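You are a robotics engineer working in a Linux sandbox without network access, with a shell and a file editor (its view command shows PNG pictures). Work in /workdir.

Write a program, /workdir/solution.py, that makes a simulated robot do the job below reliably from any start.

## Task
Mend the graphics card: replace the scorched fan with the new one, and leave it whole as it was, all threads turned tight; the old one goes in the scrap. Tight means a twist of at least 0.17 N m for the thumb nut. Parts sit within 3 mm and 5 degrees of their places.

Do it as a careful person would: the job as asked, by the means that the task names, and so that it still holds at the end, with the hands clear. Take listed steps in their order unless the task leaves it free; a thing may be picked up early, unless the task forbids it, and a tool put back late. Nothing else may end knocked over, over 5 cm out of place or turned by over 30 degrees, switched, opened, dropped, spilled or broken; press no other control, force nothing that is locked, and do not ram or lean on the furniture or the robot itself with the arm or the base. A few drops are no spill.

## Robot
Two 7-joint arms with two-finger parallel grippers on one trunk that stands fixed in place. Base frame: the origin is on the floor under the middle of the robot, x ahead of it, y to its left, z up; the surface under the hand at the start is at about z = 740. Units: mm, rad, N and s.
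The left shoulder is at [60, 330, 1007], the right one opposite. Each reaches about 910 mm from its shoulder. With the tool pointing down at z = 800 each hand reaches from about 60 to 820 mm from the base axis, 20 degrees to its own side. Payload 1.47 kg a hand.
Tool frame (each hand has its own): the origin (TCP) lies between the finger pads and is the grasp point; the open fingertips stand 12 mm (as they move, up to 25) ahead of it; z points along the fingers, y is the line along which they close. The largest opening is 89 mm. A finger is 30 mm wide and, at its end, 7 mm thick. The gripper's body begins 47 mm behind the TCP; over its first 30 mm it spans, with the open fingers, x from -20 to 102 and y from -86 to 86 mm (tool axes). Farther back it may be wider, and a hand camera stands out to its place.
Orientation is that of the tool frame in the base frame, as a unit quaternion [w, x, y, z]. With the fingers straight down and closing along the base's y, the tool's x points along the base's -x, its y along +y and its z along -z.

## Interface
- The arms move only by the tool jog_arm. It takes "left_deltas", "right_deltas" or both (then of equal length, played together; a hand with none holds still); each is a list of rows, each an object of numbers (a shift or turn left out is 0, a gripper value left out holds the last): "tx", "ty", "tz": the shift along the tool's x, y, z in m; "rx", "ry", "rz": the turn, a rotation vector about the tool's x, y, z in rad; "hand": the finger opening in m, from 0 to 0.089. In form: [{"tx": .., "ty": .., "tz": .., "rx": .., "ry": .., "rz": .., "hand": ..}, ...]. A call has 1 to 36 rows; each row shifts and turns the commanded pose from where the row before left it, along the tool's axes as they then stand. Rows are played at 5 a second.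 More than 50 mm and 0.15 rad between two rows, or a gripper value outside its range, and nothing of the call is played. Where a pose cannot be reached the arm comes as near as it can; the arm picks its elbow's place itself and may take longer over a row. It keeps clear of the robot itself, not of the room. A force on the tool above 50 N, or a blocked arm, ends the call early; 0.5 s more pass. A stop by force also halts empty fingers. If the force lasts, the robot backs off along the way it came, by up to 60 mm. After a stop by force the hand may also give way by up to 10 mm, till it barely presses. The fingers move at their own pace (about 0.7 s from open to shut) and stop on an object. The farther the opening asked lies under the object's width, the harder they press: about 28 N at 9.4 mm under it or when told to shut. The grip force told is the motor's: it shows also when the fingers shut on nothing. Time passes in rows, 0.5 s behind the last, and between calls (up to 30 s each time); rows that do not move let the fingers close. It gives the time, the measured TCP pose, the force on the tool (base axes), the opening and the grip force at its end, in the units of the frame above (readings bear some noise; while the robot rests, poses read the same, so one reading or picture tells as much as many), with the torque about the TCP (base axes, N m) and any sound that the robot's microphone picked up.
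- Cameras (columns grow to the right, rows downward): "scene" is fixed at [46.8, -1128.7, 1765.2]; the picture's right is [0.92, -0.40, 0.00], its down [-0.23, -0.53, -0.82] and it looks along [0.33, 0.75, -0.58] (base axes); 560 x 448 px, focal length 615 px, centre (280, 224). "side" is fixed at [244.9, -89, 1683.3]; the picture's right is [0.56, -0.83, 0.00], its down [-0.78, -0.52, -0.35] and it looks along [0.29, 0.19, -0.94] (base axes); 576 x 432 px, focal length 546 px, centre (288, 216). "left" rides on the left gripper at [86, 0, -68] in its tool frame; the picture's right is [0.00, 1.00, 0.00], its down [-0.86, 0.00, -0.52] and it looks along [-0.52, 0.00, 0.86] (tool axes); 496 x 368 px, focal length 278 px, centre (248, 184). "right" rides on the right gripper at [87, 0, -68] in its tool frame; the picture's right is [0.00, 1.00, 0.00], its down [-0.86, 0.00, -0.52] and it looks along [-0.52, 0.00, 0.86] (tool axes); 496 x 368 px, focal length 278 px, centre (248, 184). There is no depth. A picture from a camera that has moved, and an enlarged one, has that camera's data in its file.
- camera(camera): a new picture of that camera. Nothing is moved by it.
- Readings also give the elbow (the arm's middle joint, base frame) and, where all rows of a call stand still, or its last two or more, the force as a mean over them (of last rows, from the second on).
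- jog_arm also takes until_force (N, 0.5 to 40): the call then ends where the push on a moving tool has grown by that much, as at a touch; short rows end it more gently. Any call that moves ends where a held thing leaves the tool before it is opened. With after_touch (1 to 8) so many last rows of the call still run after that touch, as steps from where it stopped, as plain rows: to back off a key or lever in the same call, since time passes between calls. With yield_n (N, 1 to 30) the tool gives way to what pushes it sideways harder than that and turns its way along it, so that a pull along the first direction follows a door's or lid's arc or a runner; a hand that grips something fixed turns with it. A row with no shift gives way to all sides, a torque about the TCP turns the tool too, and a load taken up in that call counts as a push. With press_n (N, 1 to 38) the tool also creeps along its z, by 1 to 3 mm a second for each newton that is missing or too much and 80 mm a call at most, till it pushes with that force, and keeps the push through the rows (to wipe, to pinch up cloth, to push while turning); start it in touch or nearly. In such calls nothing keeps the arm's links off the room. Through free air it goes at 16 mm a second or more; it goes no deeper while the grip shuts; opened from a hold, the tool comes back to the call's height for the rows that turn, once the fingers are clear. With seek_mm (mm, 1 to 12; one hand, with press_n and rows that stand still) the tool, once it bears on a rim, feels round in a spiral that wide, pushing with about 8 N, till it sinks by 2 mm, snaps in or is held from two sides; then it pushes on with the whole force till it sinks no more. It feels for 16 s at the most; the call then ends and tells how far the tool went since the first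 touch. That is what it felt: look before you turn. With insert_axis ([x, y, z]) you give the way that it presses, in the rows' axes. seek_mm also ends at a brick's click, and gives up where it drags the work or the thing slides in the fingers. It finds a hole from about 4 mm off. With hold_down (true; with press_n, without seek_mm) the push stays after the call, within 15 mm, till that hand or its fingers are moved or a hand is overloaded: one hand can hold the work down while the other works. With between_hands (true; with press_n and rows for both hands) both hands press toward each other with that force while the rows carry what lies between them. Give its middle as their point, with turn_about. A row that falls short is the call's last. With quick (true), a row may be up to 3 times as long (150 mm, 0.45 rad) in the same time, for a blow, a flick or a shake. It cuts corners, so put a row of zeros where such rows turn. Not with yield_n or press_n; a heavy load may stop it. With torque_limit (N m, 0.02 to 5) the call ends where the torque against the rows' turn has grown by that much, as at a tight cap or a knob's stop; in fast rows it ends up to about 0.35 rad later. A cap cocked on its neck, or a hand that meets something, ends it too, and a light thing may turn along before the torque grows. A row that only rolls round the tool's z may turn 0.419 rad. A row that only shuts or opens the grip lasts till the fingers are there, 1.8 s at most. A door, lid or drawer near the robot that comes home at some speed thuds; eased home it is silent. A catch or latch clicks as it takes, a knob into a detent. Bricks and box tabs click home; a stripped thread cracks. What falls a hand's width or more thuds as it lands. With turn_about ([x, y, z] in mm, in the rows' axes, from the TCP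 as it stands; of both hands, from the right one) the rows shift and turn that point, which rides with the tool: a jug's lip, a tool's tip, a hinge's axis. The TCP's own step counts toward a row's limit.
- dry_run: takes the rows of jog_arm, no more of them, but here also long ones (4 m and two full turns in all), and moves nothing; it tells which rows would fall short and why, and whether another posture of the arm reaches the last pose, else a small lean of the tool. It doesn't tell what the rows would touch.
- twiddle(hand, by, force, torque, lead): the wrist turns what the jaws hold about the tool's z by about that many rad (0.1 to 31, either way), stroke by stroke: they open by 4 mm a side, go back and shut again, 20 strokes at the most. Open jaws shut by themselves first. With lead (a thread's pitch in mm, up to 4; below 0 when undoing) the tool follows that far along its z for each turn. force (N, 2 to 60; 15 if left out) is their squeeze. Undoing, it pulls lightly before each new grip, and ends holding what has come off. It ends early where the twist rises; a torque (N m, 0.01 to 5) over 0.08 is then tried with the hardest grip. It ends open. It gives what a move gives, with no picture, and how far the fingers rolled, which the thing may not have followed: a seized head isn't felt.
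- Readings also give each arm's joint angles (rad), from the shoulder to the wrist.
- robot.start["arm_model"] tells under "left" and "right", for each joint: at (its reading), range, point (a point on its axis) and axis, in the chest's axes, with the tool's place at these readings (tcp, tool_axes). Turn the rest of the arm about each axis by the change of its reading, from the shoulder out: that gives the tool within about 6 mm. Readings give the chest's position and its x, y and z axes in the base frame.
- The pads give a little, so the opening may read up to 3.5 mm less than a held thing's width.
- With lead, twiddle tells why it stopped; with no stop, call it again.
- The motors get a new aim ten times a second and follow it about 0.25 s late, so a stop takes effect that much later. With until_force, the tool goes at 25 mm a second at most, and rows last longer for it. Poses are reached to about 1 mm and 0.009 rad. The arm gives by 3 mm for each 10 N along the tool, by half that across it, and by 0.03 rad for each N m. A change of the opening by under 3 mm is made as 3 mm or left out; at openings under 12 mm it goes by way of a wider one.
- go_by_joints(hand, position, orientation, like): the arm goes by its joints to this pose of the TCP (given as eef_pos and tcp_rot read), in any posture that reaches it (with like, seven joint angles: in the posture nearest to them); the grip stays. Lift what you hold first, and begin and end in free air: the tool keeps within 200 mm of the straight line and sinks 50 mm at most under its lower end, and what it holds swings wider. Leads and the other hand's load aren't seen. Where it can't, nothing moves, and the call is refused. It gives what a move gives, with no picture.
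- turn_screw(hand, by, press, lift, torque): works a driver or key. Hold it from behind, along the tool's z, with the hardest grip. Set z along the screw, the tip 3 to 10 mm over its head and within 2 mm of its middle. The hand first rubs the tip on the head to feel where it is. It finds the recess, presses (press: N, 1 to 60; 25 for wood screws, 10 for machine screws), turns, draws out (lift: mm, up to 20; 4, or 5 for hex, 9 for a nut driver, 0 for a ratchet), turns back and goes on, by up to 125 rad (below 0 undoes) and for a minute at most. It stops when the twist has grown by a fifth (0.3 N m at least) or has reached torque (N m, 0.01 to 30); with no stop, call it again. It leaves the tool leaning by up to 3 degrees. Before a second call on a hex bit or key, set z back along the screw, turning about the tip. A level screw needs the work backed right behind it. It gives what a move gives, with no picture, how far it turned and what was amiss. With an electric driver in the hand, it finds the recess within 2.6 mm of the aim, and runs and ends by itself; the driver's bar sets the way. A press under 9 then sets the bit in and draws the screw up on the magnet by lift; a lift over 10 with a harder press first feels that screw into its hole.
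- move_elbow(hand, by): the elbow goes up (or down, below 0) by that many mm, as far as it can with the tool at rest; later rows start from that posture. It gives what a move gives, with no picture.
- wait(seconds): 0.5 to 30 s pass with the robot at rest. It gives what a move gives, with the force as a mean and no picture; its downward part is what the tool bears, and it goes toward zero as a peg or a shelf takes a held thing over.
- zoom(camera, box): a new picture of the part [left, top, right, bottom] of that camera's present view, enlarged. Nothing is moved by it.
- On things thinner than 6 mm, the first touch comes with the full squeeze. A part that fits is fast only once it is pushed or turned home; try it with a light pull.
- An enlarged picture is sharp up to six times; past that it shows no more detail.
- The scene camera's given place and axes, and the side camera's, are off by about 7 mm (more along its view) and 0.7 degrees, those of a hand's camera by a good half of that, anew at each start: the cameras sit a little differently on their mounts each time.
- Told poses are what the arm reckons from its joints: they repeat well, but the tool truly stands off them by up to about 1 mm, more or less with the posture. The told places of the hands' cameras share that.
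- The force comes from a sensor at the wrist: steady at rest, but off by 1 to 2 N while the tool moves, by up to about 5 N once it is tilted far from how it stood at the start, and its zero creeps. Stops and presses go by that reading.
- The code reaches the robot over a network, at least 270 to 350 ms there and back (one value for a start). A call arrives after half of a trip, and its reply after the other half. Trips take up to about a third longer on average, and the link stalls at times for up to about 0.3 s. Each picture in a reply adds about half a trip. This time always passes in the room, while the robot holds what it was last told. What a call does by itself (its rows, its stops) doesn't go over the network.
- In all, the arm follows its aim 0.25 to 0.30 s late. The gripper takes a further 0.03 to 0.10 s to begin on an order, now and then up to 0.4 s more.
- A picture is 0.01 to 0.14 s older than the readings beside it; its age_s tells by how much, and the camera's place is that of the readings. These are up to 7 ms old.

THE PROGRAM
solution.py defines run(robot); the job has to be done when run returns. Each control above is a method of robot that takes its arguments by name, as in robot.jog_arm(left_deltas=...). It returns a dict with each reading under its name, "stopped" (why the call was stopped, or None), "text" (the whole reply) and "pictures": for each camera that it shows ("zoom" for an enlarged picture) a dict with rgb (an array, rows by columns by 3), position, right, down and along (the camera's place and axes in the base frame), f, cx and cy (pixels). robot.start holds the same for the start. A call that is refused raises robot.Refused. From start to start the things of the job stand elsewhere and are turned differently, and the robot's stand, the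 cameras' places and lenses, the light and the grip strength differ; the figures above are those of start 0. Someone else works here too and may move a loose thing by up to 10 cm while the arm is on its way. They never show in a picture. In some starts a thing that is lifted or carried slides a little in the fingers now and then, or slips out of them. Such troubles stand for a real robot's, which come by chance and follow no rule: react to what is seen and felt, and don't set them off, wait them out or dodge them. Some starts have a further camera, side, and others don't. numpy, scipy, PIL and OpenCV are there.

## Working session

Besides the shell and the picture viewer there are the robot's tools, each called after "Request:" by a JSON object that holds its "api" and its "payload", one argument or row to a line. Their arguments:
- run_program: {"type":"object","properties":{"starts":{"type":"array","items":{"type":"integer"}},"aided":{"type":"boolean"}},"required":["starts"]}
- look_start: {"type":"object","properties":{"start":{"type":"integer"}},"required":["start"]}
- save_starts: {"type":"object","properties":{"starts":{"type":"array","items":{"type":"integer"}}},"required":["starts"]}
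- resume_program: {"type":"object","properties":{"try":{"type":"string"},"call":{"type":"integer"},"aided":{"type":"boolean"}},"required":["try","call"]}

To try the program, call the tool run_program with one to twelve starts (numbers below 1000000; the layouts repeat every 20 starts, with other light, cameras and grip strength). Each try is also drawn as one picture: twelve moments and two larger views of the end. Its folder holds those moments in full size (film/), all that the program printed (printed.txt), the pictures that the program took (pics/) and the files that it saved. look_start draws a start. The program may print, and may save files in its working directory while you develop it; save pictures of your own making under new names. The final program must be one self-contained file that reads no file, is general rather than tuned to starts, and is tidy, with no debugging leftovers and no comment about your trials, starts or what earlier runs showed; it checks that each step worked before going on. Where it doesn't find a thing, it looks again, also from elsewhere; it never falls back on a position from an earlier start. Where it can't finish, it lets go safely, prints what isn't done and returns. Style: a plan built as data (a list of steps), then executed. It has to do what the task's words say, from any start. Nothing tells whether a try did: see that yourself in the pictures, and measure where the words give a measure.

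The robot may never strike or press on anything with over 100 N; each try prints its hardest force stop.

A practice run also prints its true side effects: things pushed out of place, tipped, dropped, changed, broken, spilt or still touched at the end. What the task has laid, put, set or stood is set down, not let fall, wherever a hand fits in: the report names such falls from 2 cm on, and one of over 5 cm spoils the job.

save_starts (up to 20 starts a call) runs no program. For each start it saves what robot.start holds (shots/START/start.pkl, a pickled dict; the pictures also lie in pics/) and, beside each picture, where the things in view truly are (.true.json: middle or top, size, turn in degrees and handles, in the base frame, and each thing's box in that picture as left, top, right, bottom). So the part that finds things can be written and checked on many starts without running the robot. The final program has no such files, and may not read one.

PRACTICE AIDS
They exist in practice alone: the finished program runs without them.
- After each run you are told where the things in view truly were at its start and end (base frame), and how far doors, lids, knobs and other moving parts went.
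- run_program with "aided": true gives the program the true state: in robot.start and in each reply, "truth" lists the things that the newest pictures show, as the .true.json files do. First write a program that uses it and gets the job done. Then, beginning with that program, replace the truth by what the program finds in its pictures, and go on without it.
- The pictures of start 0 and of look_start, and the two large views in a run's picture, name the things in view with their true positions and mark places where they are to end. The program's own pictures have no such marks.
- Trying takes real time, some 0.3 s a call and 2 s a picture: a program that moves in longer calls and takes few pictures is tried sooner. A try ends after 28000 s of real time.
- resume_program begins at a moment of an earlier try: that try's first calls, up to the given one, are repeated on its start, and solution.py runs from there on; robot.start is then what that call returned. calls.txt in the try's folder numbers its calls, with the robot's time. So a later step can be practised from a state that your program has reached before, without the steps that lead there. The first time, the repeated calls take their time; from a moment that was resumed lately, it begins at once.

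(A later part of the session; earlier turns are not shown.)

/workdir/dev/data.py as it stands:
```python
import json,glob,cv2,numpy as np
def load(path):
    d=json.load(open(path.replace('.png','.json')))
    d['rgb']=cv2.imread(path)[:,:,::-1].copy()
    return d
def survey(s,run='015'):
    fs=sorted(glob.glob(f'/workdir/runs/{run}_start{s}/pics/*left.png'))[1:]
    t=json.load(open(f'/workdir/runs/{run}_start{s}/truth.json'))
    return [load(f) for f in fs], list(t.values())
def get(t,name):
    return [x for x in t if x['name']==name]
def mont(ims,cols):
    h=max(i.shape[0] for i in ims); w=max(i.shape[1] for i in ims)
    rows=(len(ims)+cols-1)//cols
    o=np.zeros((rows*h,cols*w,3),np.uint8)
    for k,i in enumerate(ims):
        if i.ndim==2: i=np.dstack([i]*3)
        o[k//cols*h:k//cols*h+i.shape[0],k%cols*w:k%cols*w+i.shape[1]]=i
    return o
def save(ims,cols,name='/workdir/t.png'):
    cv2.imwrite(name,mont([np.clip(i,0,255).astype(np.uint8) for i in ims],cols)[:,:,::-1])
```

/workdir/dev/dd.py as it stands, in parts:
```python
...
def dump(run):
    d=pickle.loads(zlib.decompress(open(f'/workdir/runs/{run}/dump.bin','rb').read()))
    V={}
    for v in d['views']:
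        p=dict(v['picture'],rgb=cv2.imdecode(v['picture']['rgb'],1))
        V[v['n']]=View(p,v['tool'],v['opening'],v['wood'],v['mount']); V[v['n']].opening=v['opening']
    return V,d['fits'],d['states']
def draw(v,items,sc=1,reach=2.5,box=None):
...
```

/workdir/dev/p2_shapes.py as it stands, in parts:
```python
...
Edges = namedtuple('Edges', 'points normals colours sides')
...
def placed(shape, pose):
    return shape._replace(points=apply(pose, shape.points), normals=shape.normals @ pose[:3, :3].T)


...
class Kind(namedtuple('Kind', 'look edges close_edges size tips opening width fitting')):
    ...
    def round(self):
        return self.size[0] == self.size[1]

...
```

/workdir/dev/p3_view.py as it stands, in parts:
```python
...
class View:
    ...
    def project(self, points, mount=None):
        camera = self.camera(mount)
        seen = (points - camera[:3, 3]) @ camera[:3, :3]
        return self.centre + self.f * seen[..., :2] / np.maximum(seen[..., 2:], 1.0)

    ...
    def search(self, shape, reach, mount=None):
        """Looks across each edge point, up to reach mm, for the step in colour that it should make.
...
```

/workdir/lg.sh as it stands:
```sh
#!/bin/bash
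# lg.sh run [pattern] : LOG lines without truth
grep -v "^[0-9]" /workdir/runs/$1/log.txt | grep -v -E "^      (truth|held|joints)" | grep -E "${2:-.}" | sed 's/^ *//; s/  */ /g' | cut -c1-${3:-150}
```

Request:
{"api": "run_program", "payload": {
  "starts": [200,201,202,203,204,205,206,207,208,209,210,211]
}}

```text
start 200: the program ran to its end; ended at 1247 s after 472 calls; force stops 0; side effects: none; picture: runs/056_start200/film.png
truly, at the start (base frame, mm): graphics card middle [506.0, 136.0, 769.0], turned -100.0 degrees; fan shroud middle [508.0, 135.0, 784.0], turned -100.0 degrees; fan middle [545.0, 372.0, 750.0], turned 153.0 degrees; fan middle [499.0, 89.0, 778.0], turned -100.0 degrees; thumb nut middle [466.0, 143.0, 794.0], turned -100.0 degrees; thumb nut middle [549.0, 128.0, 794.0], turned -100.0 degrees; scorched fan middle [516.0, 182.0, 778.0], turned -100.0 degrees; scrap top [550.0, -98.0, 744.0], turned 108.0 degrees; scrap tray middle [550.0, -98.0, 750.0], turned -72.0 degrees; key switch middle [470.0, -215.0, 748.0], turned -90.0 degrees; key switch middle [520.0, -215.0, 748.0], turned -90.0 degrees; key switch middle [570.0, -215.0, 748.0], turned -90.0 degrees; key switch middle [470.0, -265.0, 748.0], turned -90.0 degrees; key switch middle [520.0, -265.0, 748.0], turned -90.0 degrees; key switch middle [570.0, -265.0, 748.0], turned -90.0 degrees; gold knob middle [625.0, -240.0, 748.0], turned -90.0 degrees
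truly, at the end (base frame, mm): graphics card middle [503.0, 135.0, 769.0], turned -98.0 degrees; fan shroud middle [505.0, 134.0, 784.0], turned -98.0 degrees; fan middle [512.0, 181.0, 778.0], turned 131.0 degrees; fan middle [499.0, 88.0, 778.0], turned -99.0 degrees; thumb nut middle [464.0, 140.0, 794.0], turned -8.0 degrees; thumb nut middle [547.0, 129.0, 794.0], turned 3.0 degrees; scorched fan middle [552.0, -98.0, 754.0], turned -119.0 degrees; scrap top [550.0, -98.0, 744.0], turned 108.0 degrees; keypad circuit board middle [380.0, -315.0, 763.0], turned -90.0 degrees; board rest middle [380.0, -315.0, 747.0], turned -90.0 degrees; key switch middle [470.0, -265.0, 748.0], turned -90.0 degrees; switch plate middle [380.0, -485.0, 756.0], turned -90.0 degrees; key switch middle [470.0, -215.0, 748.0], turned -90.0 degrees; key switch middle [520.0, -265.0, 748.0], turned -90.0 degrees; macro pad case middle [522.0, -400.0, 750.0], turned -90.0 degrees; plate rest middle [380.0, -485.0, 747.0], turned -90.0 degrees
While trying to take off the near thumb nut: the near nut is not in the fingers.
Done: the new fan is in, both nuts are tight and the scorched fan is in the scrap.

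start 201: the program ran to its end; ended at 765 s after 309 calls; force stops 0; side effects: none; picture: runs/056_start201/film.png
truly, at the start (base frame, mm): graphics card middle [554.0, 207.0, 769.0], turned -91.0 degrees; fan shroud middle [556.0, 206.0, 784.0], turned -91.0 degrees; fan middle [566.0, 420.0, 750.0], turned -20.0 degrees; fan middle [554.0, 159.0, 778.0], turned -91.0 degrees; thumb nut middle [514.0, 207.0, 794.0], turned -91.0 degrees; thumb nut middle [598.0, 205.0, 794.0], turned -91.0 degrees; scorched fan middle [557.0, 253.0, 778.0], turned -91.0 degrees; scrap top [544.0, -12.0, 744.0], turned 77.0 degrees; scrap tray middle [544.0, -12.0, 750.0], turned -103.0 degrees; key switch middle [570.0, -115.0, 748.0], turned -90.0 degrees; keypad circuit board middle [480.0, -215.0, 763.0], turned -90.0 degrees; key switch middle [570.0, -165.0, 748.0], turned -90.0 degrees; key switch middle [620.0, -115.0, 748.0], turned -90.0 degrees; key switch middle [620.0, -165.0, 748.0], turned -90.0 degrees; key switch middle [670.0, -115.0, 748.0], turned -90.0 degrees; key switch middle [670.0, -165.0, 748.0], turned -90.0 degrees
truly, at the end (base frame, mm): graphics card middle [551.0, 209.0, 769.0], turned -90.0 degrees; fan shroud middle [688.0, 211.0, 758.0], turned -90.0 degrees; fan middle [477.0, 259.0, 765.0], turned -47.0 degrees; fan middle [552.0, 161.0, 778.0], turned -91.0 degrees; thumb nut middle [446.0, 205.0, 748.0], turned 11.0 degrees; thumb nut middle [631.0, 364.0, 748.0], turned 32.0 degrees; scorched fan middle [547.0, -12.0, 754.0], turned -118.0 degrees; scrap top [544.0, -12.0, 744.0], turned 77.0 degrees; switch plate middle [480.0, -385.0, 756.0], turned -90.0 degrees; plate rest middle [480.0, -385.0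, 747.0], turned -90.0 degrees; keypad circuit board middle [480.0, -215.0, 763.0], turned -90.0 degrees; macro pad case middle [623.0, -300.0, 750.0], turned -90.0 degrees; key switch middle [570.0, -165.0, 748.0], turned -90.0 degrees; scrap tray middle [544.0, -12.0, 750.0], turned -103.0 degrees; key switch middle [570.0, -115.0, 748.0], turned -90.0 degrees; key switch middle [620.0, -165.0, 748.0], turned -90.0 degrees
While trying to fit the new fan: the new fan slid in the fingers.
While trying to fit the new fan: the new fan slid in the fingers.
While trying to fit the new fan: the new fan slid in the fingers.
While trying to fit the new fan: the new fan slid in the fingers.
While trying to fit the new fan: the new fan slid in the fingers.
While trying to fit the new fan: the new fan slid in the fingers.
While trying to fit the new fan: the new fan slid in the fingers.
While trying to fit the new fan: the new fan slid in the fingers.
Not done: fit the new fan; put the shroud back; screw the near thumb nut tight; screw the far thumb nut tight; see that the scorched fan still lies in the scrap; take the hand away.

start 202: the program ran to its end; ended at 1079 s after 401 calls; force stops 0; side effects: none; picture: runs/056_start202/film.png
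truly, at the start (base frame, mm): graphics card middle [633.0, 116.0, 769.0], turned -87.0 degrees; fan shroud middle [635.0, 116.0, 784.0], turned -87.0 degrees; fan middle [603.0, 348.0, 750.0], turned 166.0 degrees; fan middle [638.0, 69.0, 778.0], turned -87.0 degrees; thumb nut middle [593.0, 113.0, 794.0], turned -87.0 degrees; thumb nut middle [677.0, 118.0, 794.0], turned -87.0 degrees; scorched fan middle [633.0, 162.0, 778.0], turned -87.0 degrees; scrap top [485.0, -19.0, 744.0], turned 86.0 degrees; scrap tray middle [485.0, -19.0, 750.0], turned -94.0 degrees; key switch middle [520.0, -215.0, 748.0], turned -90.0 degrees; keypad circuit board middle [430.0, -315.0, 763.0], turned -90.0 degrees; key switch middle [520.0, -265.0, 748.0], turned -90.0 degrees; key switch middle [570.0, -215.0, 748.0], turned -90.0 degrees; key switch middle [570.0, -265.0, 748.0], turned -90.0 degrees; key switch middle [620.0, -215.0, 748.0], turned -90.0 degrees; key switch middle [620.0, -265.0, 748.0], turned -90.0 degrees
truly, at the end (base frame, mm): graphics card middle [635.0, 119.0, 769.0], turned -86.0 degrees; fan shroud middle [637.0, 117.0, 784.0], turned -86.0 degrees; fan middle [633.0, 165.0, 778.0], turned 149.0 degrees; fan middle [640.0, 71.0, 778.0], turned -86.0 degrees; thumb nut middle [595.0, 115.0, 794.0], turned 15.0 degrees; thumb nut middle [679.0, 121.0, 794.0], turned 11.0 degrees; scorched fan middle [486.0, -17.0, 754.0], turned -110.0 degrees; scrap top [485.0, -19.0, 744.0], turned 86.0 degrees; keypad circuit board middle [430.0, -315.0, 763.0], turned -90.0 degrees; switch plate middle [430.0, -485.0, 756.0], turned -90.0 degrees; key switch middle [520.0, -265.0, 748.0], turned -90.0 degrees; plate rest middle [430.0, -485.0, 747.0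], turned -90.0 degrees; key switch middle [520.0, -215.0, 748.0], turned -90.0 degrees; key switch middle [570.0, -265.0, 748.0], turned -90.0 degrees; macro pad case middle [572.0, -400.0, 750.0], turned -90.0 degrees; key switch middle [570.0, -215.0, 748.0], turned -90.0 degrees
While trying to screw the far thumb nut tight: the far nut is not in the fingers.
Done: the new fan is in, both nuts are tight and the scorched fan is in the scrap.

start 203: the program ran to its end; ended at 1032 s after 381 calls; force stops 0; side effects: none; picture: runs/056_start203/film.png
truly, at the start (base frame, mm): graphics card middle [694.0, 130.0, 769.0], turned -100.0 degrees; fan shroud middle [696.0, 129.0, 784.0], turned -100.0 degrees; fan middle [599.0, 337.0, 750.0], turned -174.0 degrees; fan middle [688.0, 82.0, 778.0], turned -100.0 degrees; thumb nut middle [655.0, 136.0, 794.0], turned -100.0 degrees; thumb nut middle [738.0, 122.0, 794.0], turned -100.0 degrees; scorched fan middle [704.0, 175.0, 778.0], turned -100.0 degrees; scrap top [593.0, -96.0, 744.0], turned 60.0 degrees; scrap tray middle [593.0, -96.0, 750.0], turned -120.0 degrees; key switch middle [620.0, -215.0, 748.0], turned -90.0 degrees; keypad circuit board middle [530.0, -315.0, 763.0], turned -90.0 degrees; key switch middle [620.0, -265.0, 748.0], turned -90.0 degrees; key switch middle [670.0, -215.0, 748.0], turned -90.0 degrees; key switch middle [670.0, -265.0, 748.0], turned -90.0 degrees; key switch middle [720.0, -215.0, 748.0], turned -90.0 degrees; key switch middle [720.0, -265.0, 748.0], turned -90.0 degrees
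truly, at the end (base frame, mm): graphics card middle [685.0, 131.0, 769.0], turned -99.0 degrees; fan shroud middle [687.0, 130.0, 784.0], turned -99.0 degrees; fan middle [694.0, 177.0, 778.0], turned 172.0 degrees; fan middle [679.0, 84.0, 778.0], turned -99.0 degrees; thumb nut middle [645.0, 137.0, 794.0], turned 5.0 degrees; thumb nut middle [728.0, 123.0, 794.0], turned 0.0 degrees; scorched fan middle [594.0, -97.0, 754.0], turned -125.0 degrees; scrap top [593.0, -96.0, 744.0], turned 60.0 degrees; keypad circuit board middle [530.0, -315.0, 763.0], turned -90.0 degrees; switch plate middle [530.0, -485.0, 756.0], turned -90.0 degrees; plate rest middle [530.0, -485.0, 747.0], turned -90.0 degrees; key switch middle [620.0, -265.0, 748.0], turned -90.0 degrees; key switch middle [620.0, -215.0, 748.0], turned -90.0 degrees; key switch middle [670.0, -265.0, 748.0], turned -90.0 degrees; macro pad case middle [673.0, -400.0, 750.0], turned -90.0 degrees; key switch middle [670.0, -215.0, 748.0], turned -90.0 degrees
Done: the new fan is in, both nuts are tight and the scorched fan is in the scrap.

start 204: the program ran to its end; ended at 1045 s after 377 calls; force stops 0; side effects: none; picture: runs/056_start204/film.png
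truly, at the start (base frame, mm): graphics card middle [511.0, 137.0, 769.0], turned -60.0 degrees; fan shroud middle [513.0, 137.0, 784.0], turned -60.0 degrees; fan middle [554.0, 378.0, 750.0], turned 144.0 degrees; fan middle [537.0, 96.0, 778.0], turned -60.0 degrees; thumb nut middle [477.0, 116.0, 794.0], turned -60.0 degrees; thumb nut middle [550.0, 158.0, 794.0], turned -60.0 degrees; scorched fan middle [490.0, 178.0, 778.0], turned -60.0 degrees; scrap top [599.0, -94.0, 744.0], turned 100.0 degrees; key switch middle [520.0, -215.0, 748.0], turned -90.0 degrees; scrap tray middle [599.0, -94.0, 750.0], turned -80.0 degrees; key switch middle [570.0, -215.0, 748.0], turned -90.0 degrees; key switch middle [520.0, -265.0, 748.0], turned -90.0 degrees; key switch middle [620.0, -215.0, 748.0], turned -90.0 degrees; key switch middle [570.0, -265.0, 748.0], turned -90.0 degrees; keypad circuit board middle [430.0, -315.0, 763.0], turned -90.0 degrees; key switch middle [620.0, -265.0, 748.0], turned -90.0 degrees
truly, at the end (base frame, mm): graphics card middle [509.0, 140.0, 769.0], turned -60.0 degrees; fan shroud middle [511.0, 139.0, 784.0], turned -60.0 degrees; fan middle [488.0, 180.0, 778.0], turned 119.0 degrees; fan middle [535.0, 99.0, 778.0], turned -60.0 degrees; thumb nut middle [475.0, 119.0, 794.0], turned 42.0 degrees; thumb nut middle [547.0, 161.0, 794.0], turned 41.0 degrees; scorched fan middle [600.0, -95.0, 754.0], turned -79.0 degrees; scrap top [599.0, -94.0, 744.0], turned 100.0 degrees; keypad circuit board middle [430.0, -315.0, 763.0], turned -90.0 degrees; switch plate middle [430.0, -485.0, 756.0], turned -90.0 degrees; key switch middle [520.0, -265.0, 748.0], turned -90.0 degrees; plate rest middle [430.0, -485.0, 747.0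], turned -90.0 degrees; key switch middle [520.0, -215.0, 748.0], turned -90.0 degrees; key switch middle [570.0, -265.0, 748.0], turned -90.0 degrees; macro pad case middle [573.0, -400.0, 750.0], turned -90.0 degrees; key switch middle [570.0, -215.0, 748.0], turned -90.0 degrees
Done: the new fan is in, both nuts are tight and the scorched fan is in the scrap.

start 205: the program ran to its end; ended at 1030 s after 371 calls; force stops 0; side effects: none; picture: runs/056_start205/film.png
truly, at the start (base frame, mm): graphics card middle [577.0, 175.0, 769.0], turned -111.0 degrees; fan shroud middle [578.0, 173.0, 784.0], turned -111.0 degrees; fan middle [783.0, 117.0, 750.0], turned 103.0 degrees; fan middle [561.0, 130.0, 778.0], turned -111.0 degrees; thumb nut middle [539.0, 189.0, 794.0], turned -111.0 degrees; thumb nut middle [617.0, 158.0, 794.0], turned -111.0 degrees; scorched fan middle [595.0, 217.0, 778.0], turned -111.0 degrees; scrap top [606.0, -54.0, 744.0], turned 69.0 degrees; scrap tray middle [606.0, -54.0, 750.0], turned -111.0 degrees; key switch middle [620.0, -215.0, 748.0], turned -90.0 degrees; key switch middle [670.0, -215.0, 748.0], turned -90.0 degrees; key switch middle [620.0, -265.0, 748.0], turned -90.0 degrees; keypad circuit board middle [530.0, -315.0, 763.0], turned -90.0 degrees; key switch middle [670.0, -265.0, 748.0], turned -90.0 degrees; key switch middle [720.0, -215.0, 748.0], turned -90.0 degrees; key switch middle [720.0, -265.0, 748.0], turned -90.0 degrees
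truly, at the end (base frame, mm): graphics card middle [575.0, 178.0, 769.0], turned -110.0 degrees; fan shroud middle [577.0, 178.0, 784.0], turned -109.0 degrees; fan middle [592.0, 222.0, 778.0], turned 108.0 degrees; fan middle [561.0, 132.0, 778.0], turned -110.0 degrees; thumb nut middle [537.0, 191.0, 794.0], turned -8.0 degrees; thumb nut middle [616.0, 163.0, 794.0], turned -8.0 degrees; scorched fan middle [607.0, -55.0, 754.0], turned -134.0 degrees; scrap top [606.0, -54.0, 744.0], turned 69.0 degrees; keypad circuit board middle [530.0, -315.0, 763.0], turned -90.0 degrees; switch plate middle [530.0, -485.0, 756.0], turned -90.0 degrees; plate rest middle [530.0, -485.0, 747.0], turned -90.0 degrees; key switch middle [620.0, -265.0, 748.0], turned -90.0 degrees; key switch middle [620.0, -215.0, 748.0], turned -90.0 degrees; key switch middle [670.0, -265.0, 748.0], turned -90.0 degrees; macro pad case middle [673.0, -400.0, 750.0], turned -90.0 degrees; key switch middle [670.0, -215.0, 748.0], turned -90.0 degrees
Done: the new fan is in, both nuts are tight and the scorched fan is in the scrap.

start 206: the program ran to its end; ended at 1017 s after 371 calls; force stops 0; side effects: none; picture: runs/056_start206/film.png
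truly, at the start (base frame, mm): graphics card middle [418.0, 194.0, 769.0], turned -95.0 degrees; fan shroud middle [420.0, 193.0, 784.0], turned -95.0 degrees; fan middle [570.0, 193.0, 750.0], turned 118.0 degrees; fan middle [416.0, 146.0, 778.0], turned -95.0 degrees; thumb nut middle [378.0, 197.0, 794.0], turned -95.0 degrees; thumb nut middle [462.0, 189.0, 794.0], turned -95.0 degrees; scorched fan middle [425.0, 240.0, 778.0], turned -95.0 degrees; scrap top [490.0, -62.0, 744.0], turned 108.0 degrees; scrap tray middle [490.0, -62.0, 750.0], turned -72.0 degrees; key switch middle [470.0, -215.0, 748.0], turned -90.0 degrees; key switch middle [420.0, -215.0, 748.0], turned -90.0 degrees; key switch middle [520.0, -215.0, 748.0], turned -90.0 degrees; key switch middle [470.0, -265.0, 748.0], turned -90.0 degrees; key switch middle [420.0, -265.0, 748.0], turned -90.0 degrees; gold knob middle [575.0, -240.0, 748.0], turned -90.0 degrees; key switch middle [520.0, -265.0, 748.0], turned -90.0 degrees
truly, at the end (base frame, mm): graphics card middle [418.0, 195.0, 769.0], turned -96.0 degrees; fan shroud middle [419.0, 194.0, 784.0], turned -96.0 degrees; fan middle [425.0, 241.0, 778.0], turned 120.0 degrees; fan middle [415.0, 147.0, 778.0], turned -96.0 degrees; thumb nut middle [378.0, 198.0, 794.0], turned 6.0 degrees; thumb nut middle [461.0, 190.0, 794.0], turned 5.0 degrees; scorched fan middle [490.0, -61.0, 754.0], turned -125.0 degrees; scrap top [490.0, -62.0, 744.0], turned 108.0 degrees; keypad circuit board middle [330.0, -315.0, 763.0], turned -90.0 degrees; board rest middle [330.0, -315.0, 747.0], turned -90.0 degrees; key switch middle [420.0, -265.0, 748.0], turned -90.0 degrees; macro pad case middle [473.0, -400.0, 750.0], turned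 -90.0 degrees; key switch middle [470.0, -265.0, 748.0], turned -90.0 degrees; key switch middle [420.0, -215.0, 748.0], turned -90.0 degrees; switch plate middle [330.0, -485.0, 756.0], turned -90.0 degrees; key switch middle [470.0, -215.0, 748.0], turned -90.0 degrees
Done: the new fan is in, both nuts are tight and the scorched fan is in the scrap.

start 207: the program ran to its end; ended at 1075 s after 408 calls; force stops 0; side effects: none; picture: runs/056_start207/film.png
truly, at the start (base frame, mm): graphics card middle [611.0, 174.0, 769.0], turned -55.0 degrees; fan shroud middle [614.0, 175.0, 784.0], turned -55.0 degrees; fan middle [720.0, 385.0, 750.0], turned 15.0 degrees; fan middle [641.0, 137.0, 778.0], turned -55.0 degrees; thumb nut middle [579.0, 150.0, 794.0], turned -55.0 degrees; thumb nut middle [648.0, 199.0, 794.0], turned -55.0 degrees; scorched fan middle [586.0, 213.0, 778.0], turned -55.0 degrees; scrap top [563.0, -50.0, 744.0], turned 123.0 degrees; scrap tray middle [563.0, -50.0, 750.0], turned -57.0 degrees; key switch middle [570.0, -165.0, 748.0], turned -90.0 degrees; key switch middle [620.0, -165.0, 748.0], turned -90.0 degrees; key switch middle [570.0, -215.0, 748.0], turned -90.0 degrees; key switch middle [670.0, -165.0, 748.0], turned -90.0 degrees; key switch middle [620.0, -215.0, 748.0], turned -90.0 degrees; keypad circuit board middle [480.0, -265.0, 763.0], turned -90.0 degrees; board rest middle [480.0, -265.0, 747.0], turned -90.0 degrees
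truly, at the end (base frame, mm): graphics card middle [613.0, 174.0, 769.0], turned -55.0 degrees; fan shroud middle [614.0, 174.0, 784.0], turned -56.0 degrees; fan middle [588.0, 213.0, 778.0], turned 1.0 degrees; fan middle [642.0, 136.0, 778.0], turned -55.0 degrees; thumb nut middle [580.0, 151.0, 794.0], turned 48.0 degrees; thumb nut middle [649.0, 199.0, 794.0], turned 44.0 degrees; scorched fan middle [564.0, -50.0, 754.0], turned -79.0 degrees; scrap top [563.0, -50.0, 744.0], turned 123.0 degrees; keypad circuit board middle [480.0, -265.0, 763.0], turned -90.0 degrees; switch plate middle [480.0, -435.0, 756.0], turned -90.0 degrees; board rest middle [480.0, -265.0, 747.0], turned -90.0 degrees; plate rest middle [480.0, -435.0, 747.0], turned -90.0 degrees; key switch middle [570.0, -215.0, 748.0], turned -90.0 degrees; macro pad case middle [623.0, -350.0, 750.0], turned -90.0 degrees; key switch middle [570.0, -165.0, 748.0], turned -90.0 degrees; key switch middle [620.0, -215.0, 748.0], turned -90.0 degrees
While trying to put the shroud back: the arm did not get there: stopped in row 7 (left hand): the held thing left the tool; the commanded pose is now the measured one.
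Done: the new fan is in, both nuts are tight and the scorched fan is in the scrap.

start 208: the program ran to its end; ended at 1043 s after 382 calls; force stops 0; side effects: none; picture: runs/056_start208/film.png
truly, at the start (base frame, mm): graphics card middle [706.0, 129.0, 769.0], turned -90.0 degrees; fan shroud middle [708.0, 128.0, 784.0], turned -90.0 degrees; fan middle [556.0, 94.0, 750.0], turned 21.0 degrees; fan middle [708.0, 81.0, 778.0], turned -90.0 degrees; thumb nut middle [666.0, 127.0, 794.0], turned -90.0 degrees; thumb nut middle [750.0, 128.0, 794.0], turned -90.0 degrees; scorched fan middle [707.0, 175.0, 778.0], turned -90.0 degrees; scrap top [597.0, -124.0, 744.0], turned 86.0 degrees; scrap tray middle [597.0, -124.0, 750.0], turned -94.0 degrees; key switch middle [570.0, -215.0, 748.0], turned -90.0 degrees; key switch middle [620.0, -215.0, 748.0], turned -90.0 degrees; key switch middle [570.0, -265.0, 748.0], turned -90.0 degrees; key switch middle [670.0, -215.0, 748.0], turned -90.0 degrees; key switch middle [620.0, -265.0, 748.0], turned -90.0 degrees; keypad circuit board middle [480.0, -315.0, 763.0], turned -90.0 degrees; key switch middle [670.0, -265.0, 748.0], turned -90.0 degrees
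truly, at the end (base frame, mm): graphics card middle [687.0, 131.0, 769.0], turned -88.0 degrees; fan shroud middle [689.0, 131.0, 784.0], turned -88.0 degrees; fan middle [688.0, 177.0, 778.0], turned 32.0 degrees; fan middle [691.0, 83.0, 778.0], turned -89.0 degrees; thumb nut middle [647.0, 129.0, 794.0], turned 13.0 degrees; thumb nut middle [731.0, 131.0, 794.0], turned 13.0 degrees; scorched fan middle [598.0, -124.0, 754.0], turned -115.0 degrees; scrap top [597.0, -124.0, 744.0], turned 86.0 degrees; keypad circuit board middle [480.0, -315.0, 763.0], turned -90.0 degrees; switch plate middle [480.0, -485.0, 756.0], turned -90.0 degrees; plate rest middle [480.0, -485.0, 747.0], turned -90.0 degrees; key switch middle [570.0, -265.0, 748.0], turned -90.0 degrees; key switch middle [570.0, -215.0, 748.0], turned -90.0 degrees; key switch middle [620.0, -265.0, 748.0], turned -90.0 degrees; macro pad case middle [623.0, -400.0, 750.0], turned -90.0 degrees; key switch middle [620.0, -215.0, 748.0], turned -90.0 degrees
Done: the new fan is in, both nuts are tight and the scorched fan is in the scrap.

start 209: the program ran to its end; ended at 1041 s after 374 calls; force stops 0; side effects: none; picture: runs/056_start209/film.png
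truly, at the start (base frame, mm): graphics card middle [481.0, 117.0, 769.0], turned -85.0 degrees; fan shroud middle [483.0, 116.0, 784.0], turned -85.0 degrees; fan middle [628.0, 146.0, 750.0], turned 78.0 degrees; fan middle [487.0, 69.0, 778.0], turned -85.0 degrees; thumb nut middle [441.0, 112.0, 794.0], turned -85.0 degrees; thumb nut middle [525.0, 120.0, 794.0], turned -85.0 degrees; scorched fan middle [478.0, 163.0, 778.0], turned -85.0 degrees; scrap top [589.0, -103.0, 744.0], turned 112.0 degrees; key switch middle [520.0, -215.0, 748.0], turned -90.0 degrees; scrap tray middle [589.0, -103.0, 750.0], turned -68.0 degrees; key switch middle [570.0, -215.0, 748.0], turned -90.0 degrees; key switch middle [520.0, -265.0, 748.0], turned -90.0 degrees; key switch middle [570.0, -265.0, 748.0], turned -90.0 degrees; key switch middle [620.0, -215.0, 748.0], turned -90.0 degrees; keypad circuit board middle [430.0, -315.0, 763.0], turned -90.0 degrees; key switch middle [620.0, -265.0, 748.0], turned -90.0 degrees
truly, at the end (base frame, mm): graphics card middle [479.0, 118.0, 769.0], turned -84.0 degrees; fan shroud middle [480.0, 118.0, 784.0], turned -84.0 degrees; fan middle [476.0, 164.0, 778.0], turned 74.0 degrees; fan middle [486.0, 71.0, 778.0], turned -84.0 degrees; thumb nut middle [439.0, 113.0, 794.0], turned 15.0 degrees; thumb nut middle [522.0, 122.0, 794.0], turned 17.0 degrees; scorched fan middle [590.0, -104.0, 754.0], turned -102.0 degrees; scrap top [589.0, -103.0, 744.0], turned 112.0 degrees; keypad circuit board middle [430.0, -315.0, 763.0], turned -90.0 degrees; switch plate middle [430.0, -485.0, 756.0], turned -90.0 degrees; key switch middle [520.0, -265.0, 748.0], turned -90.0 degrees; plate rest middle [430.0, -485.0,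 747.0], turned -90.0 degrees; key switch middle [520.0, -215.0, 748.0], turned -90.0 degrees; key switch middle [570.0, -265.0, 748.0], turned -90.0 degrees; macro pad case middle [572.0, -400.0, 750.0], turned -90.0 degrees; key switch middle [570.0, -215.0, 748.0], turned -90.0 degrees
Done: the new fan is in, both nuts are tight and the scorched fan is in the scrap.

start 210: the program ran to its end; ended at 1157 s after 448 calls; force stops 0; side effects: none; picture: runs/056_start210/film.png
truly, at the start (base frame, mm): graphics card middle [708.0, 214.0, 769.0], turned -95.0 degrees; fan shroud middle [710.0, 213.0, 784.0], turned -95.0 degrees; fan middle [517.0, 219.0, 750.0], turned 129.0 degrees; fan middle [706.0, 166.0, 778.0], turned -95.0 degrees; thumb nut middle [668.0, 217.0, 794.0], turned -95.0 degrees; thumb nut middle [751.0, 210.0, 794.0], turned -95.0 degrees; scorched fan middle [714.0, 260.0, 778.0], turned -95.0 degrees; scrap top [541.0, -54.0, 744.0], turned 101.0 degrees; scrap tray middle [541.0, -54.0, 750.0], turned -79.0 degrees; key switch middle [570.0, -165.0, 748.0], turned -90.0 degrees; key switch middle [620.0, -165.0, 748.0], turned -90.0 degrees; key switch middle [570.0, -215.0, 748.0], turned -90.0 degrees; keypad circuit board middle [480.0, -265.0, 763.0], turned -90.0 degrees; key switch middle [620.0, -215.0, 748.0], turned -90.0 degrees; key switch middle [670.0, -165.0, 748.0], turned -90.0 degrees; key switch middle [670.0, -215.0, 748.0], turned -90.0 degrees
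truly, at the end (base frame, mm): graphics card middle [708.0, 216.0, 769.0], turned -95.0 degrees; fan shroud middle [710.0, 215.0, 784.0], turned -95.0 degrees; fan middle [714.0, 262.0, 778.0], turned 137.0 degrees; fan middle [706.0, 168.0, 778.0], turned -95.0 degrees; thumb nut middle [668.0, 219.0, 794.0], turned 4.0 degrees; thumb nut middle [752.0, 212.0, 794.0], turned 6.0 degrees; scorched fan middle [541.0, -54.0, 754.0], turned -128.0 degrees; scrap top [541.0, -54.0, 744.0], turned 101.0 degrees; keypad circuit board middle [480.0, -265.0, 763.0], turned -90.0 degrees; switch plate middle [480.0, -435.0, 756.0], turned -90.0 degrees; plate rest middle [480.0, -435.0, 747.0], turned -90.0 degrees; key switch middle [570.0, -215.0, 748.0], turned -90.0 degrees; macro pad case middle [623.0, -350.0, 750.0], turned -90.0 degrees; key switch middle [570.0, -165.0, 748.0], turned -90.0 degrees; key switch middle [620.0, -215.0, 748.0], turned -90.0 degrees; key switch middle [620.0, -165.0, 748.0], turned -90.0 degrees
While trying to put the shroud back: the shroud is not where it was.
Done: the new fan is in, both nuts are tight and the scorched fan is in the scrap.

start 211: the program ran to its end; ended at 1051 s after 394 calls; force stops 0; side effects: none; picture: runs/056_start211/film.png
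truly, at the start (base frame, mm): graphics card middle [486.0, 151.0, 769.0], turned -88.0 degrees; fan shroud middle [488.0, 150.0, 784.0], turned -88.0 degrees; fan middle [497.0, 357.0, 750.0], turned -125.0 degrees; fan middle [489.0, 103.0, 778.0], turned -88.0 degrees; thumb nut middle [446.0, 148.0, 794.0], turned -88.0 degrees; thumb nut middle [530.0, 151.0, 794.0], turned -88.0 degrees; scorched fan middle [486.0, 197.0, 778.0], turned -88.0 degrees; scrap top [440.0, -59.0, 744.0], turned 101.0 degrees; scrap tray middle [440.0, -59.0, 750.0], turned -79.0 degrees; key switch middle [470.0, -165.0, 748.0], turned -90.0 degrees; key switch middle [520.0, -165.0, 748.0], turned -90.0 degrees; key switch middle [470.0, -215.0, 748.0], turned -90.0 degrees; keypad circuit board middle [380.0, -265.0, 763.0], turned -90.0 degrees; key switch middle [520.0, -215.0, 748.0], turned -90.0 degrees; key switch middle [570.0, -165.0, 748.0], turned -90.0 degrees; key switch middle [570.0, -215.0, 748.0], turned -90.0 degrees
truly, at the end (base frame, mm): graphics card middle [484.0, 152.0, 769.0], turned -87.0 degrees; fan shroud middle [486.0, 151.0, 784.0], turned -87.0 degrees; fan middle [484.0, 198.0, 778.0], turned -142.0 degrees; fan middle [489.0, 104.0, 778.0], turned -87.0 degrees; thumb nut middle [444.0, 149.0, 794.0], turned 17.0 degrees; thumb nut middle [528.0, 154.0, 794.0], turned 15.0 degrees; scorched fan middle [442.0, -61.0, 754.0], turned -116.0 degrees; scrap top [440.0, -59.0, 744.0], turned 101.0 degrees; keypad circuit board middle [380.0, -265.0, 763.0], turned -90.0 degrees; switch plate middle [380.0, -435.0, 756.0], turned -90.0 degrees; plate rest middle [380.0, -435.0, 747.0], turned -90.0 degrees; macro pad case middle [523.0, -350.0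, 750.0], turned -90.0 degrees; key switch middle [470.0, -215.0, 748.0], turned -90.0 degrees; key switch middle [520.0, -215.0, 748.0], turned -90.0 degrees; key switch middle [470.0, -165.0, 748.0], turned -90.0 degrees; key switch middle [520.0, -165.0, 748.0], turned -90.0 degrees
While trying to fit the new fan: the new fan is not in the fingers.
Done: the new fan is in, both nuts are tight and the scorched fan is in the scrap.
```

```bash
cd /workdir && ./lg.sh 056_start201 "." 165 | sed -n '/fit the new fan/,$p' | head -60
```

```text
[140 462s] STEP fit the new fan
[143 467s] measure new fan [565.25 420.35 739.7 ] 0.0 d [-1.12 -0.3 0. ] 0.96 202
[146 474s] hold new fan [-0.37 -0.25 36.6 ] 32.5
[149 478s] in hand new fan level [-0.08 -0.11 36.34] [ 0.28 -0.15 0.26] 0.48 81
[149 478s] in hand new fan loose [-0.13 -0.11 36.41] [-0.1 0.1 0. ] 0.48 80
[149 478s] SETBACK the new fan slid in the fingers
[153 488s] set down new fan [464. 380.] True 0.2
[162 500s] spot card [554. 212.] -92 0.91
[162 500s] spot tray [546. -10.] -14 0.98
[165 507s] measure new fan [464.58 379.51 739.7 ] -2.88 d [ 0.23 -0.22 0. ] 0.97 203
[168 514s] hold new fan [ 0.27 0.23 36.5 ] 32.5
[171 518s] in hand new fan level [-0.73 -1.18 36.69] [-0.94 1.45 -0.19] 0.44 74
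[171 518s] in hand new fan loose [-0.59 -1.18 36.49] [ 0.4 -0.1 0. ] 0.46 77
[171 518s] SETBACK the new fan slid in the fingers
[175 527s] set down new fan [512. 388.] True 0.0
[184 540s] spot card [554. 212.] -92 0.91
[184 540s] spot tray [546. -10.] -14 0.98
[187 546s] measure new fan [512.13 388.4 739.7 ] -2.66 d [0.08 0.35 0. ] 0.95 200
[190 552s] hold new fan [-0.21 0.04 36.5 ] 32.5
[193 557s] in hand new fan level [-0.59 -0.13 36.55] [-0.38 0.18 -0.05] 0.5 84
[193 557s] in hand new fan loose [-0.59 -0.1 36.55] [-0.3 -0.1 0. ] 0.49 82
[193 557s] SETBACK the new fan slid in the fingers
[197 568s] set down new fan [512. 388.] True 0.0
[206 582s] spot card [554. 212.] -92 0.9
[206 582s] spot tray [546. -10.] -14 0.98
[209 587s] measure new fan [512.17 388.43 739.7 ] -2.66 d [ 0.19 -0.22 0. ] 0.95 199
[212 594s] hold new fan [-0.17 -0.09 36.7 ] 32.5
[215 597s] in hand new fan level [-0. -0.28 36.58] [0.18 0.18 0.12] 0.44 73
[215 597s] in hand new fan loose [ 0.07 -0.27 36.48] [-0.1 -0.1 0. ] 0.44 74
[215 597s] SETBACK the new fan slid in the fingers
[219 607s] set down new fan [512. 388.] True -0.1
[228 620s] spot card [554. 212.] -92 0.9
[228 620s] spot tray [546. -10.] -14 0.98
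[231 626s] measure new fan [512.62 388.14 739.7 ] -2.42 d [ 0.52 -0.18 0. ] 0.95 200
[234 632s] hold new fan [-0.28 0.04 36.4 ] 32.5
[237 636s] in hand new fan level [-0.04 -0.81 36.48] [ 0.27 0.84 -0.07] 0.46 78
[237 636s] in hand new fan loose [-0.09 -0.82 36.53] [ 0.1 0.1 -0. ] 0.46 78
[237 636s] SETBACK the new fan slid in the fingers
[241 646s] set down new fan [512. 388.] True -0.1
[250 658s] spot card [554. 212.] -92 0.91
[250 658s] spot tray [546. -10.] -14 0.98
[253 664s] measure new fan [512.58 388.52 739.7 ] -2.42 d [ 0.1 -0. 0. ] 0.95 200
[256 670s] hold new fan [-0.38 0.52 37. ] 32.5
[259 674s] in hand new fan level [-1.17 -0.22 36.69] [-0.75 0.78 0.32] 0.45 76
[259 674s] in hand new fan loose [-1.09 -0.24 36.57] [ 0.4 -0. 0. ] 0.45 75
[259 674s] SETBACK the new fan slid in the fingers
[263 685s] set down new fan [512. 389.] True 0.0
[272 698s] spot card [554. 212.] -92 0.91
[272 698s] spot tray [546. -10.] -14 0.98
[275 704s] measure new fan [511.99 387.73 739.7 ] -2.54 d [-0.38 0.45 0. ] 0.95 200
[278 710s] hold new fan [ 0.05 0.23 36.4 ] 32.5
[281 714s] in hand new fan level [-0.48 0.04 35.82] [-0.52 0.21 0.58] 0.47 78
[281 714s] in hand new fan loose [-0.45 0.04 35.79] [ 0.1 -0. 0. ] 0.47 79
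[281 714s] SETBACK the new fan slid in the fingers
[285 724s] set down new fan [512. 388.] True -0.2
[294 736s] spot card [554. 212.] -92 0.9
[294 736s] spot tray [546. -10.] -14 0.98
[297 742s] measure new fan [512.33 388.24 739.7 ] -2.31 d [0.05 0.25 0. ] 0.96 201
[300 749s] hold new fan [ 0.05 -0.17 36.1 ] 32.5
[303 753s] in hand new fan level [-0.21 -0.4 36.49] [-0.25 0.24 -0.39] 0.46 76
```

```bash
cd /workdir/dev && cat dd.py; cd ..; for d in runs/056* runs/040*; do echo -n "$(basename $d): "; grep -h "in hand new fan level" $d/log.txt | awk '{printf "%s/%s ", $(NF-1), $NF}'; echo -n " | shroud "; grep -h "in hand shroud level" $d/log.txt | awk '{printf "%s/%s ", $(NF-1), $NF}';  echo -n " | nut "; grep -h "in hand .* nut level" $d/log.txt | awk '{printf "%s/%s ", $(NF-1), $NF}'; echo; done | cut -c1-170
```

```text
import sys,zlib,pickle,importlib.util
from data import *
from build import source
LOG=lambda *a: None
exec(source())
np.set_printoptions(precision=2,suppress=True,linewidth=200)
def dump(run):
    d=pickle.loads(zlib.decompress(open(f'/workdir/runs/{run}/dump.bin','rb').read()))
    V={}
    for v in d['views']:
        p=dict(v['picture'],rgb=cv2.imdecode(v['picture']['rgb'],1))
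        V[v['n']]=View(p,v['tool'],v['opening'],v['wood'],v['mount']); V[v['n']].opening=v['opening']
    return V,d['fits'],d['states']
def draw(v,items,sc=1,reach=2.5,box=None):
    im=cv2.resize(v.rgb*np.float32([140,120,90]),None,fx=sc,fy=sc,interpolation=cv2.INTER_CUBIC)
    m=cv2.resize(v.clear,(im.shape[1],im.shape[0]),interpolation=cv2.INTER_NEAREST)
    im[m==0]+=np.float32([0,0,25])
    for shape,pose in items:
        s=placed(Edges(*shape),pose); seen,hit,px,n=v.search(s,reach)
        for p,q,a,h in zip(v.project(s.points),px,seen,hit):
            if a: cv2.circle(im,tuple(np.int32(np.round((p+.5)*sc-.5))),1,(0,255,0),-1)
            if h: cv2.circle(im,tuple(np.int32(np.round((q+.5)*sc-.5))),1 if sc>1 else 0,(255,0,255),-1)
    if box:
        c=(v.project(placed(Edges(*items[0][0]),items[0][1]).points.mean(0))*sc).astype(int)
        im=np.pad(im,((box,box),(box,box),(0,0)))
        c=np.clip(c,0,[im.shape[1]-2*box,im.shape[0]-2*box])
        im=im[c[1]:c[1]+2*box,c[0]:c[0]+2*box]
    return np.ascontiguousarray(im)
if __name__=='__main__':
    # dd.py run cols scale n n n ...
    V,F,S=dump(sys.argv[1]); sc=float(sys.argv[3])
    ns=[int(x) for x in sys.argv[4:]] or sorted(V)
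    if ns[0]<0: ns=sorted(V)[ns[0]:]
    ims=[]
    for n in ns:
        im=draw(V[n],[(f['shape'],f['result'][0]) for f in F if f['n']==[n]],sc)
        cv2.putText(im,str(n),(4,16),0,.6,(255,255,0),2); ims.append(im)
    save(ims,int(sys.argv[2])); print('states',{n:s[0] for n,s in S.items()})
056_start200: 0.7/119 0.7/118  | shroud 0.9/66  | nut 1.0/85 1.0/84 1.0/80 
056_start201: 0.48/81 0.44/74 0.5/84 0.44/73 0.46/78 0.45/76 0.47/78 0.46/76  | shroud  | nut 
056_start202: 0.67/113 0.66/113  | shroud 0.99/76  | nut 1.0/80 0.96/78 
056_start203: 0.67/112  | shroud 0.99/81  | nut 1.0/81 1.0/80 
056_start204: 0.73/124 0.74/124  | shroud 1.0/80  | nut 1.0/80 0.99/79 
056_start205: 0.64/102  | shroud 0.99/79  | nut 0.96/77 1.0/82 
056_start206: 0.58/95  | shroud 1.0/87  | nut 0.93/76 0.95/77 
056_start207: 0.7/118 0.71/122  | shroud 1.0/72  | nut 1.0/81 1.0/80 1.0/81 
056_start208: 0.69/118  | shroud 0.96/82  | nut 1.0/82 1.0/82 
056_start209: 0.74/126  | shroud 1.0/83  | nut 1.0/79 1.0/81 
056_start210: 0.71/122 0.73/125  | shroud 1.0/80  | nut 1.0/80 1.0/81 1.0/80 1.0/80 0.99/79 
056_start211: 0.63/107  | shroud 0.98/79  | nut 0.89/72 1.0/81 
040_start100: 0.75/126 0.76/129  | shroud 1.0/84  | nut 1.0/79 1.0/79 
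040_start101: 0.64/107  | shroud 1.0/86  | nut 0.84/68 1.0/80 
040_start102: 0.76/126  | shroud 1.0/80  | nut 0.99/78 1.0/81 1.0/81 
040_start103: 0.74/123  | shroud 1.0/81  | nut 1.0/82 1.0/80 
040_start92: 0.69/114 0.72/120  | shroud 1.0/76  | nut 0.98/78 0.96/76 0.99/80 
040_start93: 0.72/123  | shroud 1.0/81  | nut 0.94/76 0.56/46 0.64/47 0.62/50 0.61/48 0.53/46 
040_start94: 0.75/129  | shroud 0.98/81  | nut 1.0/81 1.0/80 
040_start95: 0.6/103  | shroud 0.94/78  | nut 0.78/62 1.0/81 
040_start96: 0.64/108  | shroud 0.83/73  | nut 0.71/56 0.94/75 
040_start97: 0.66/111  | shroud 1.0/86  | nut 1.0/81 1.0/80 
040_start98: 0.55/91 0.55/92  | shroud 0.99/72  | nut 0.86/69 0.99/81 
040_start99: 0.64/109  | shroud 1.0/73  | nut 1.0/81 1.0/80 
```

```bash
cd /workdir/dev && cat > t11.py <<'E'
from dd import *
ims=[]
for run,n in (('056_start201',149),('056_start206',None)):
    V,F,S=dump(run)
    if n is None:
        import re
        n=int(re.search(r'\[(\d+) \d+s\] in hand new fan level',open(f'/workdir/runs/{run}/log.txt').read()).group(1))
    fs=[f for f in F if f['n']==[n] and len(f['shape'][0])==270]
    f=max(fs,key=lambda f:f['result'][2])
    ims.append(draw(V[n],[(f['shape'],f['result'][0])],2))
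    s=placed(Edges(*f['shape']),f['result'][0]); v=V[n]
    seen,hit,px,nm=v.search(s,2.5); miss=((v.project(s.points)-px)*nm).sum(1)
    for name,sl in (('inner',slice(0,120)),('outer',slice(120,210)),('hub',slice(210,270))):
        print(run,name,seen[sl].sum(),hit[sl].sum(),(hit[sl]&(abs(miss[sl])<.7)).sum(),np.round(np.median(miss[sl][hit[sl]]),2))
save(ims,2)
E
python3 t11.py; grep -n "def save" -A6 data.py
```

```text
056_start201 inner 78 78 62 -0.0
056_start201 outer 58 31 12 -0.53
056_start201 hub 32 15 7 -0.71
056_start206 inner 77 77 67 -0.0
056_start206 outer 57 43 22 -0.19
056_start206 hub 31 20 6 -1.12
20:def save(ims,cols,name='/workdir/t.png'):
21-    cv2.imwrite(name,mont([np.clip(i,0,255).astype(np.uint8) for i in ims],cols)[:,:,::-1])
```

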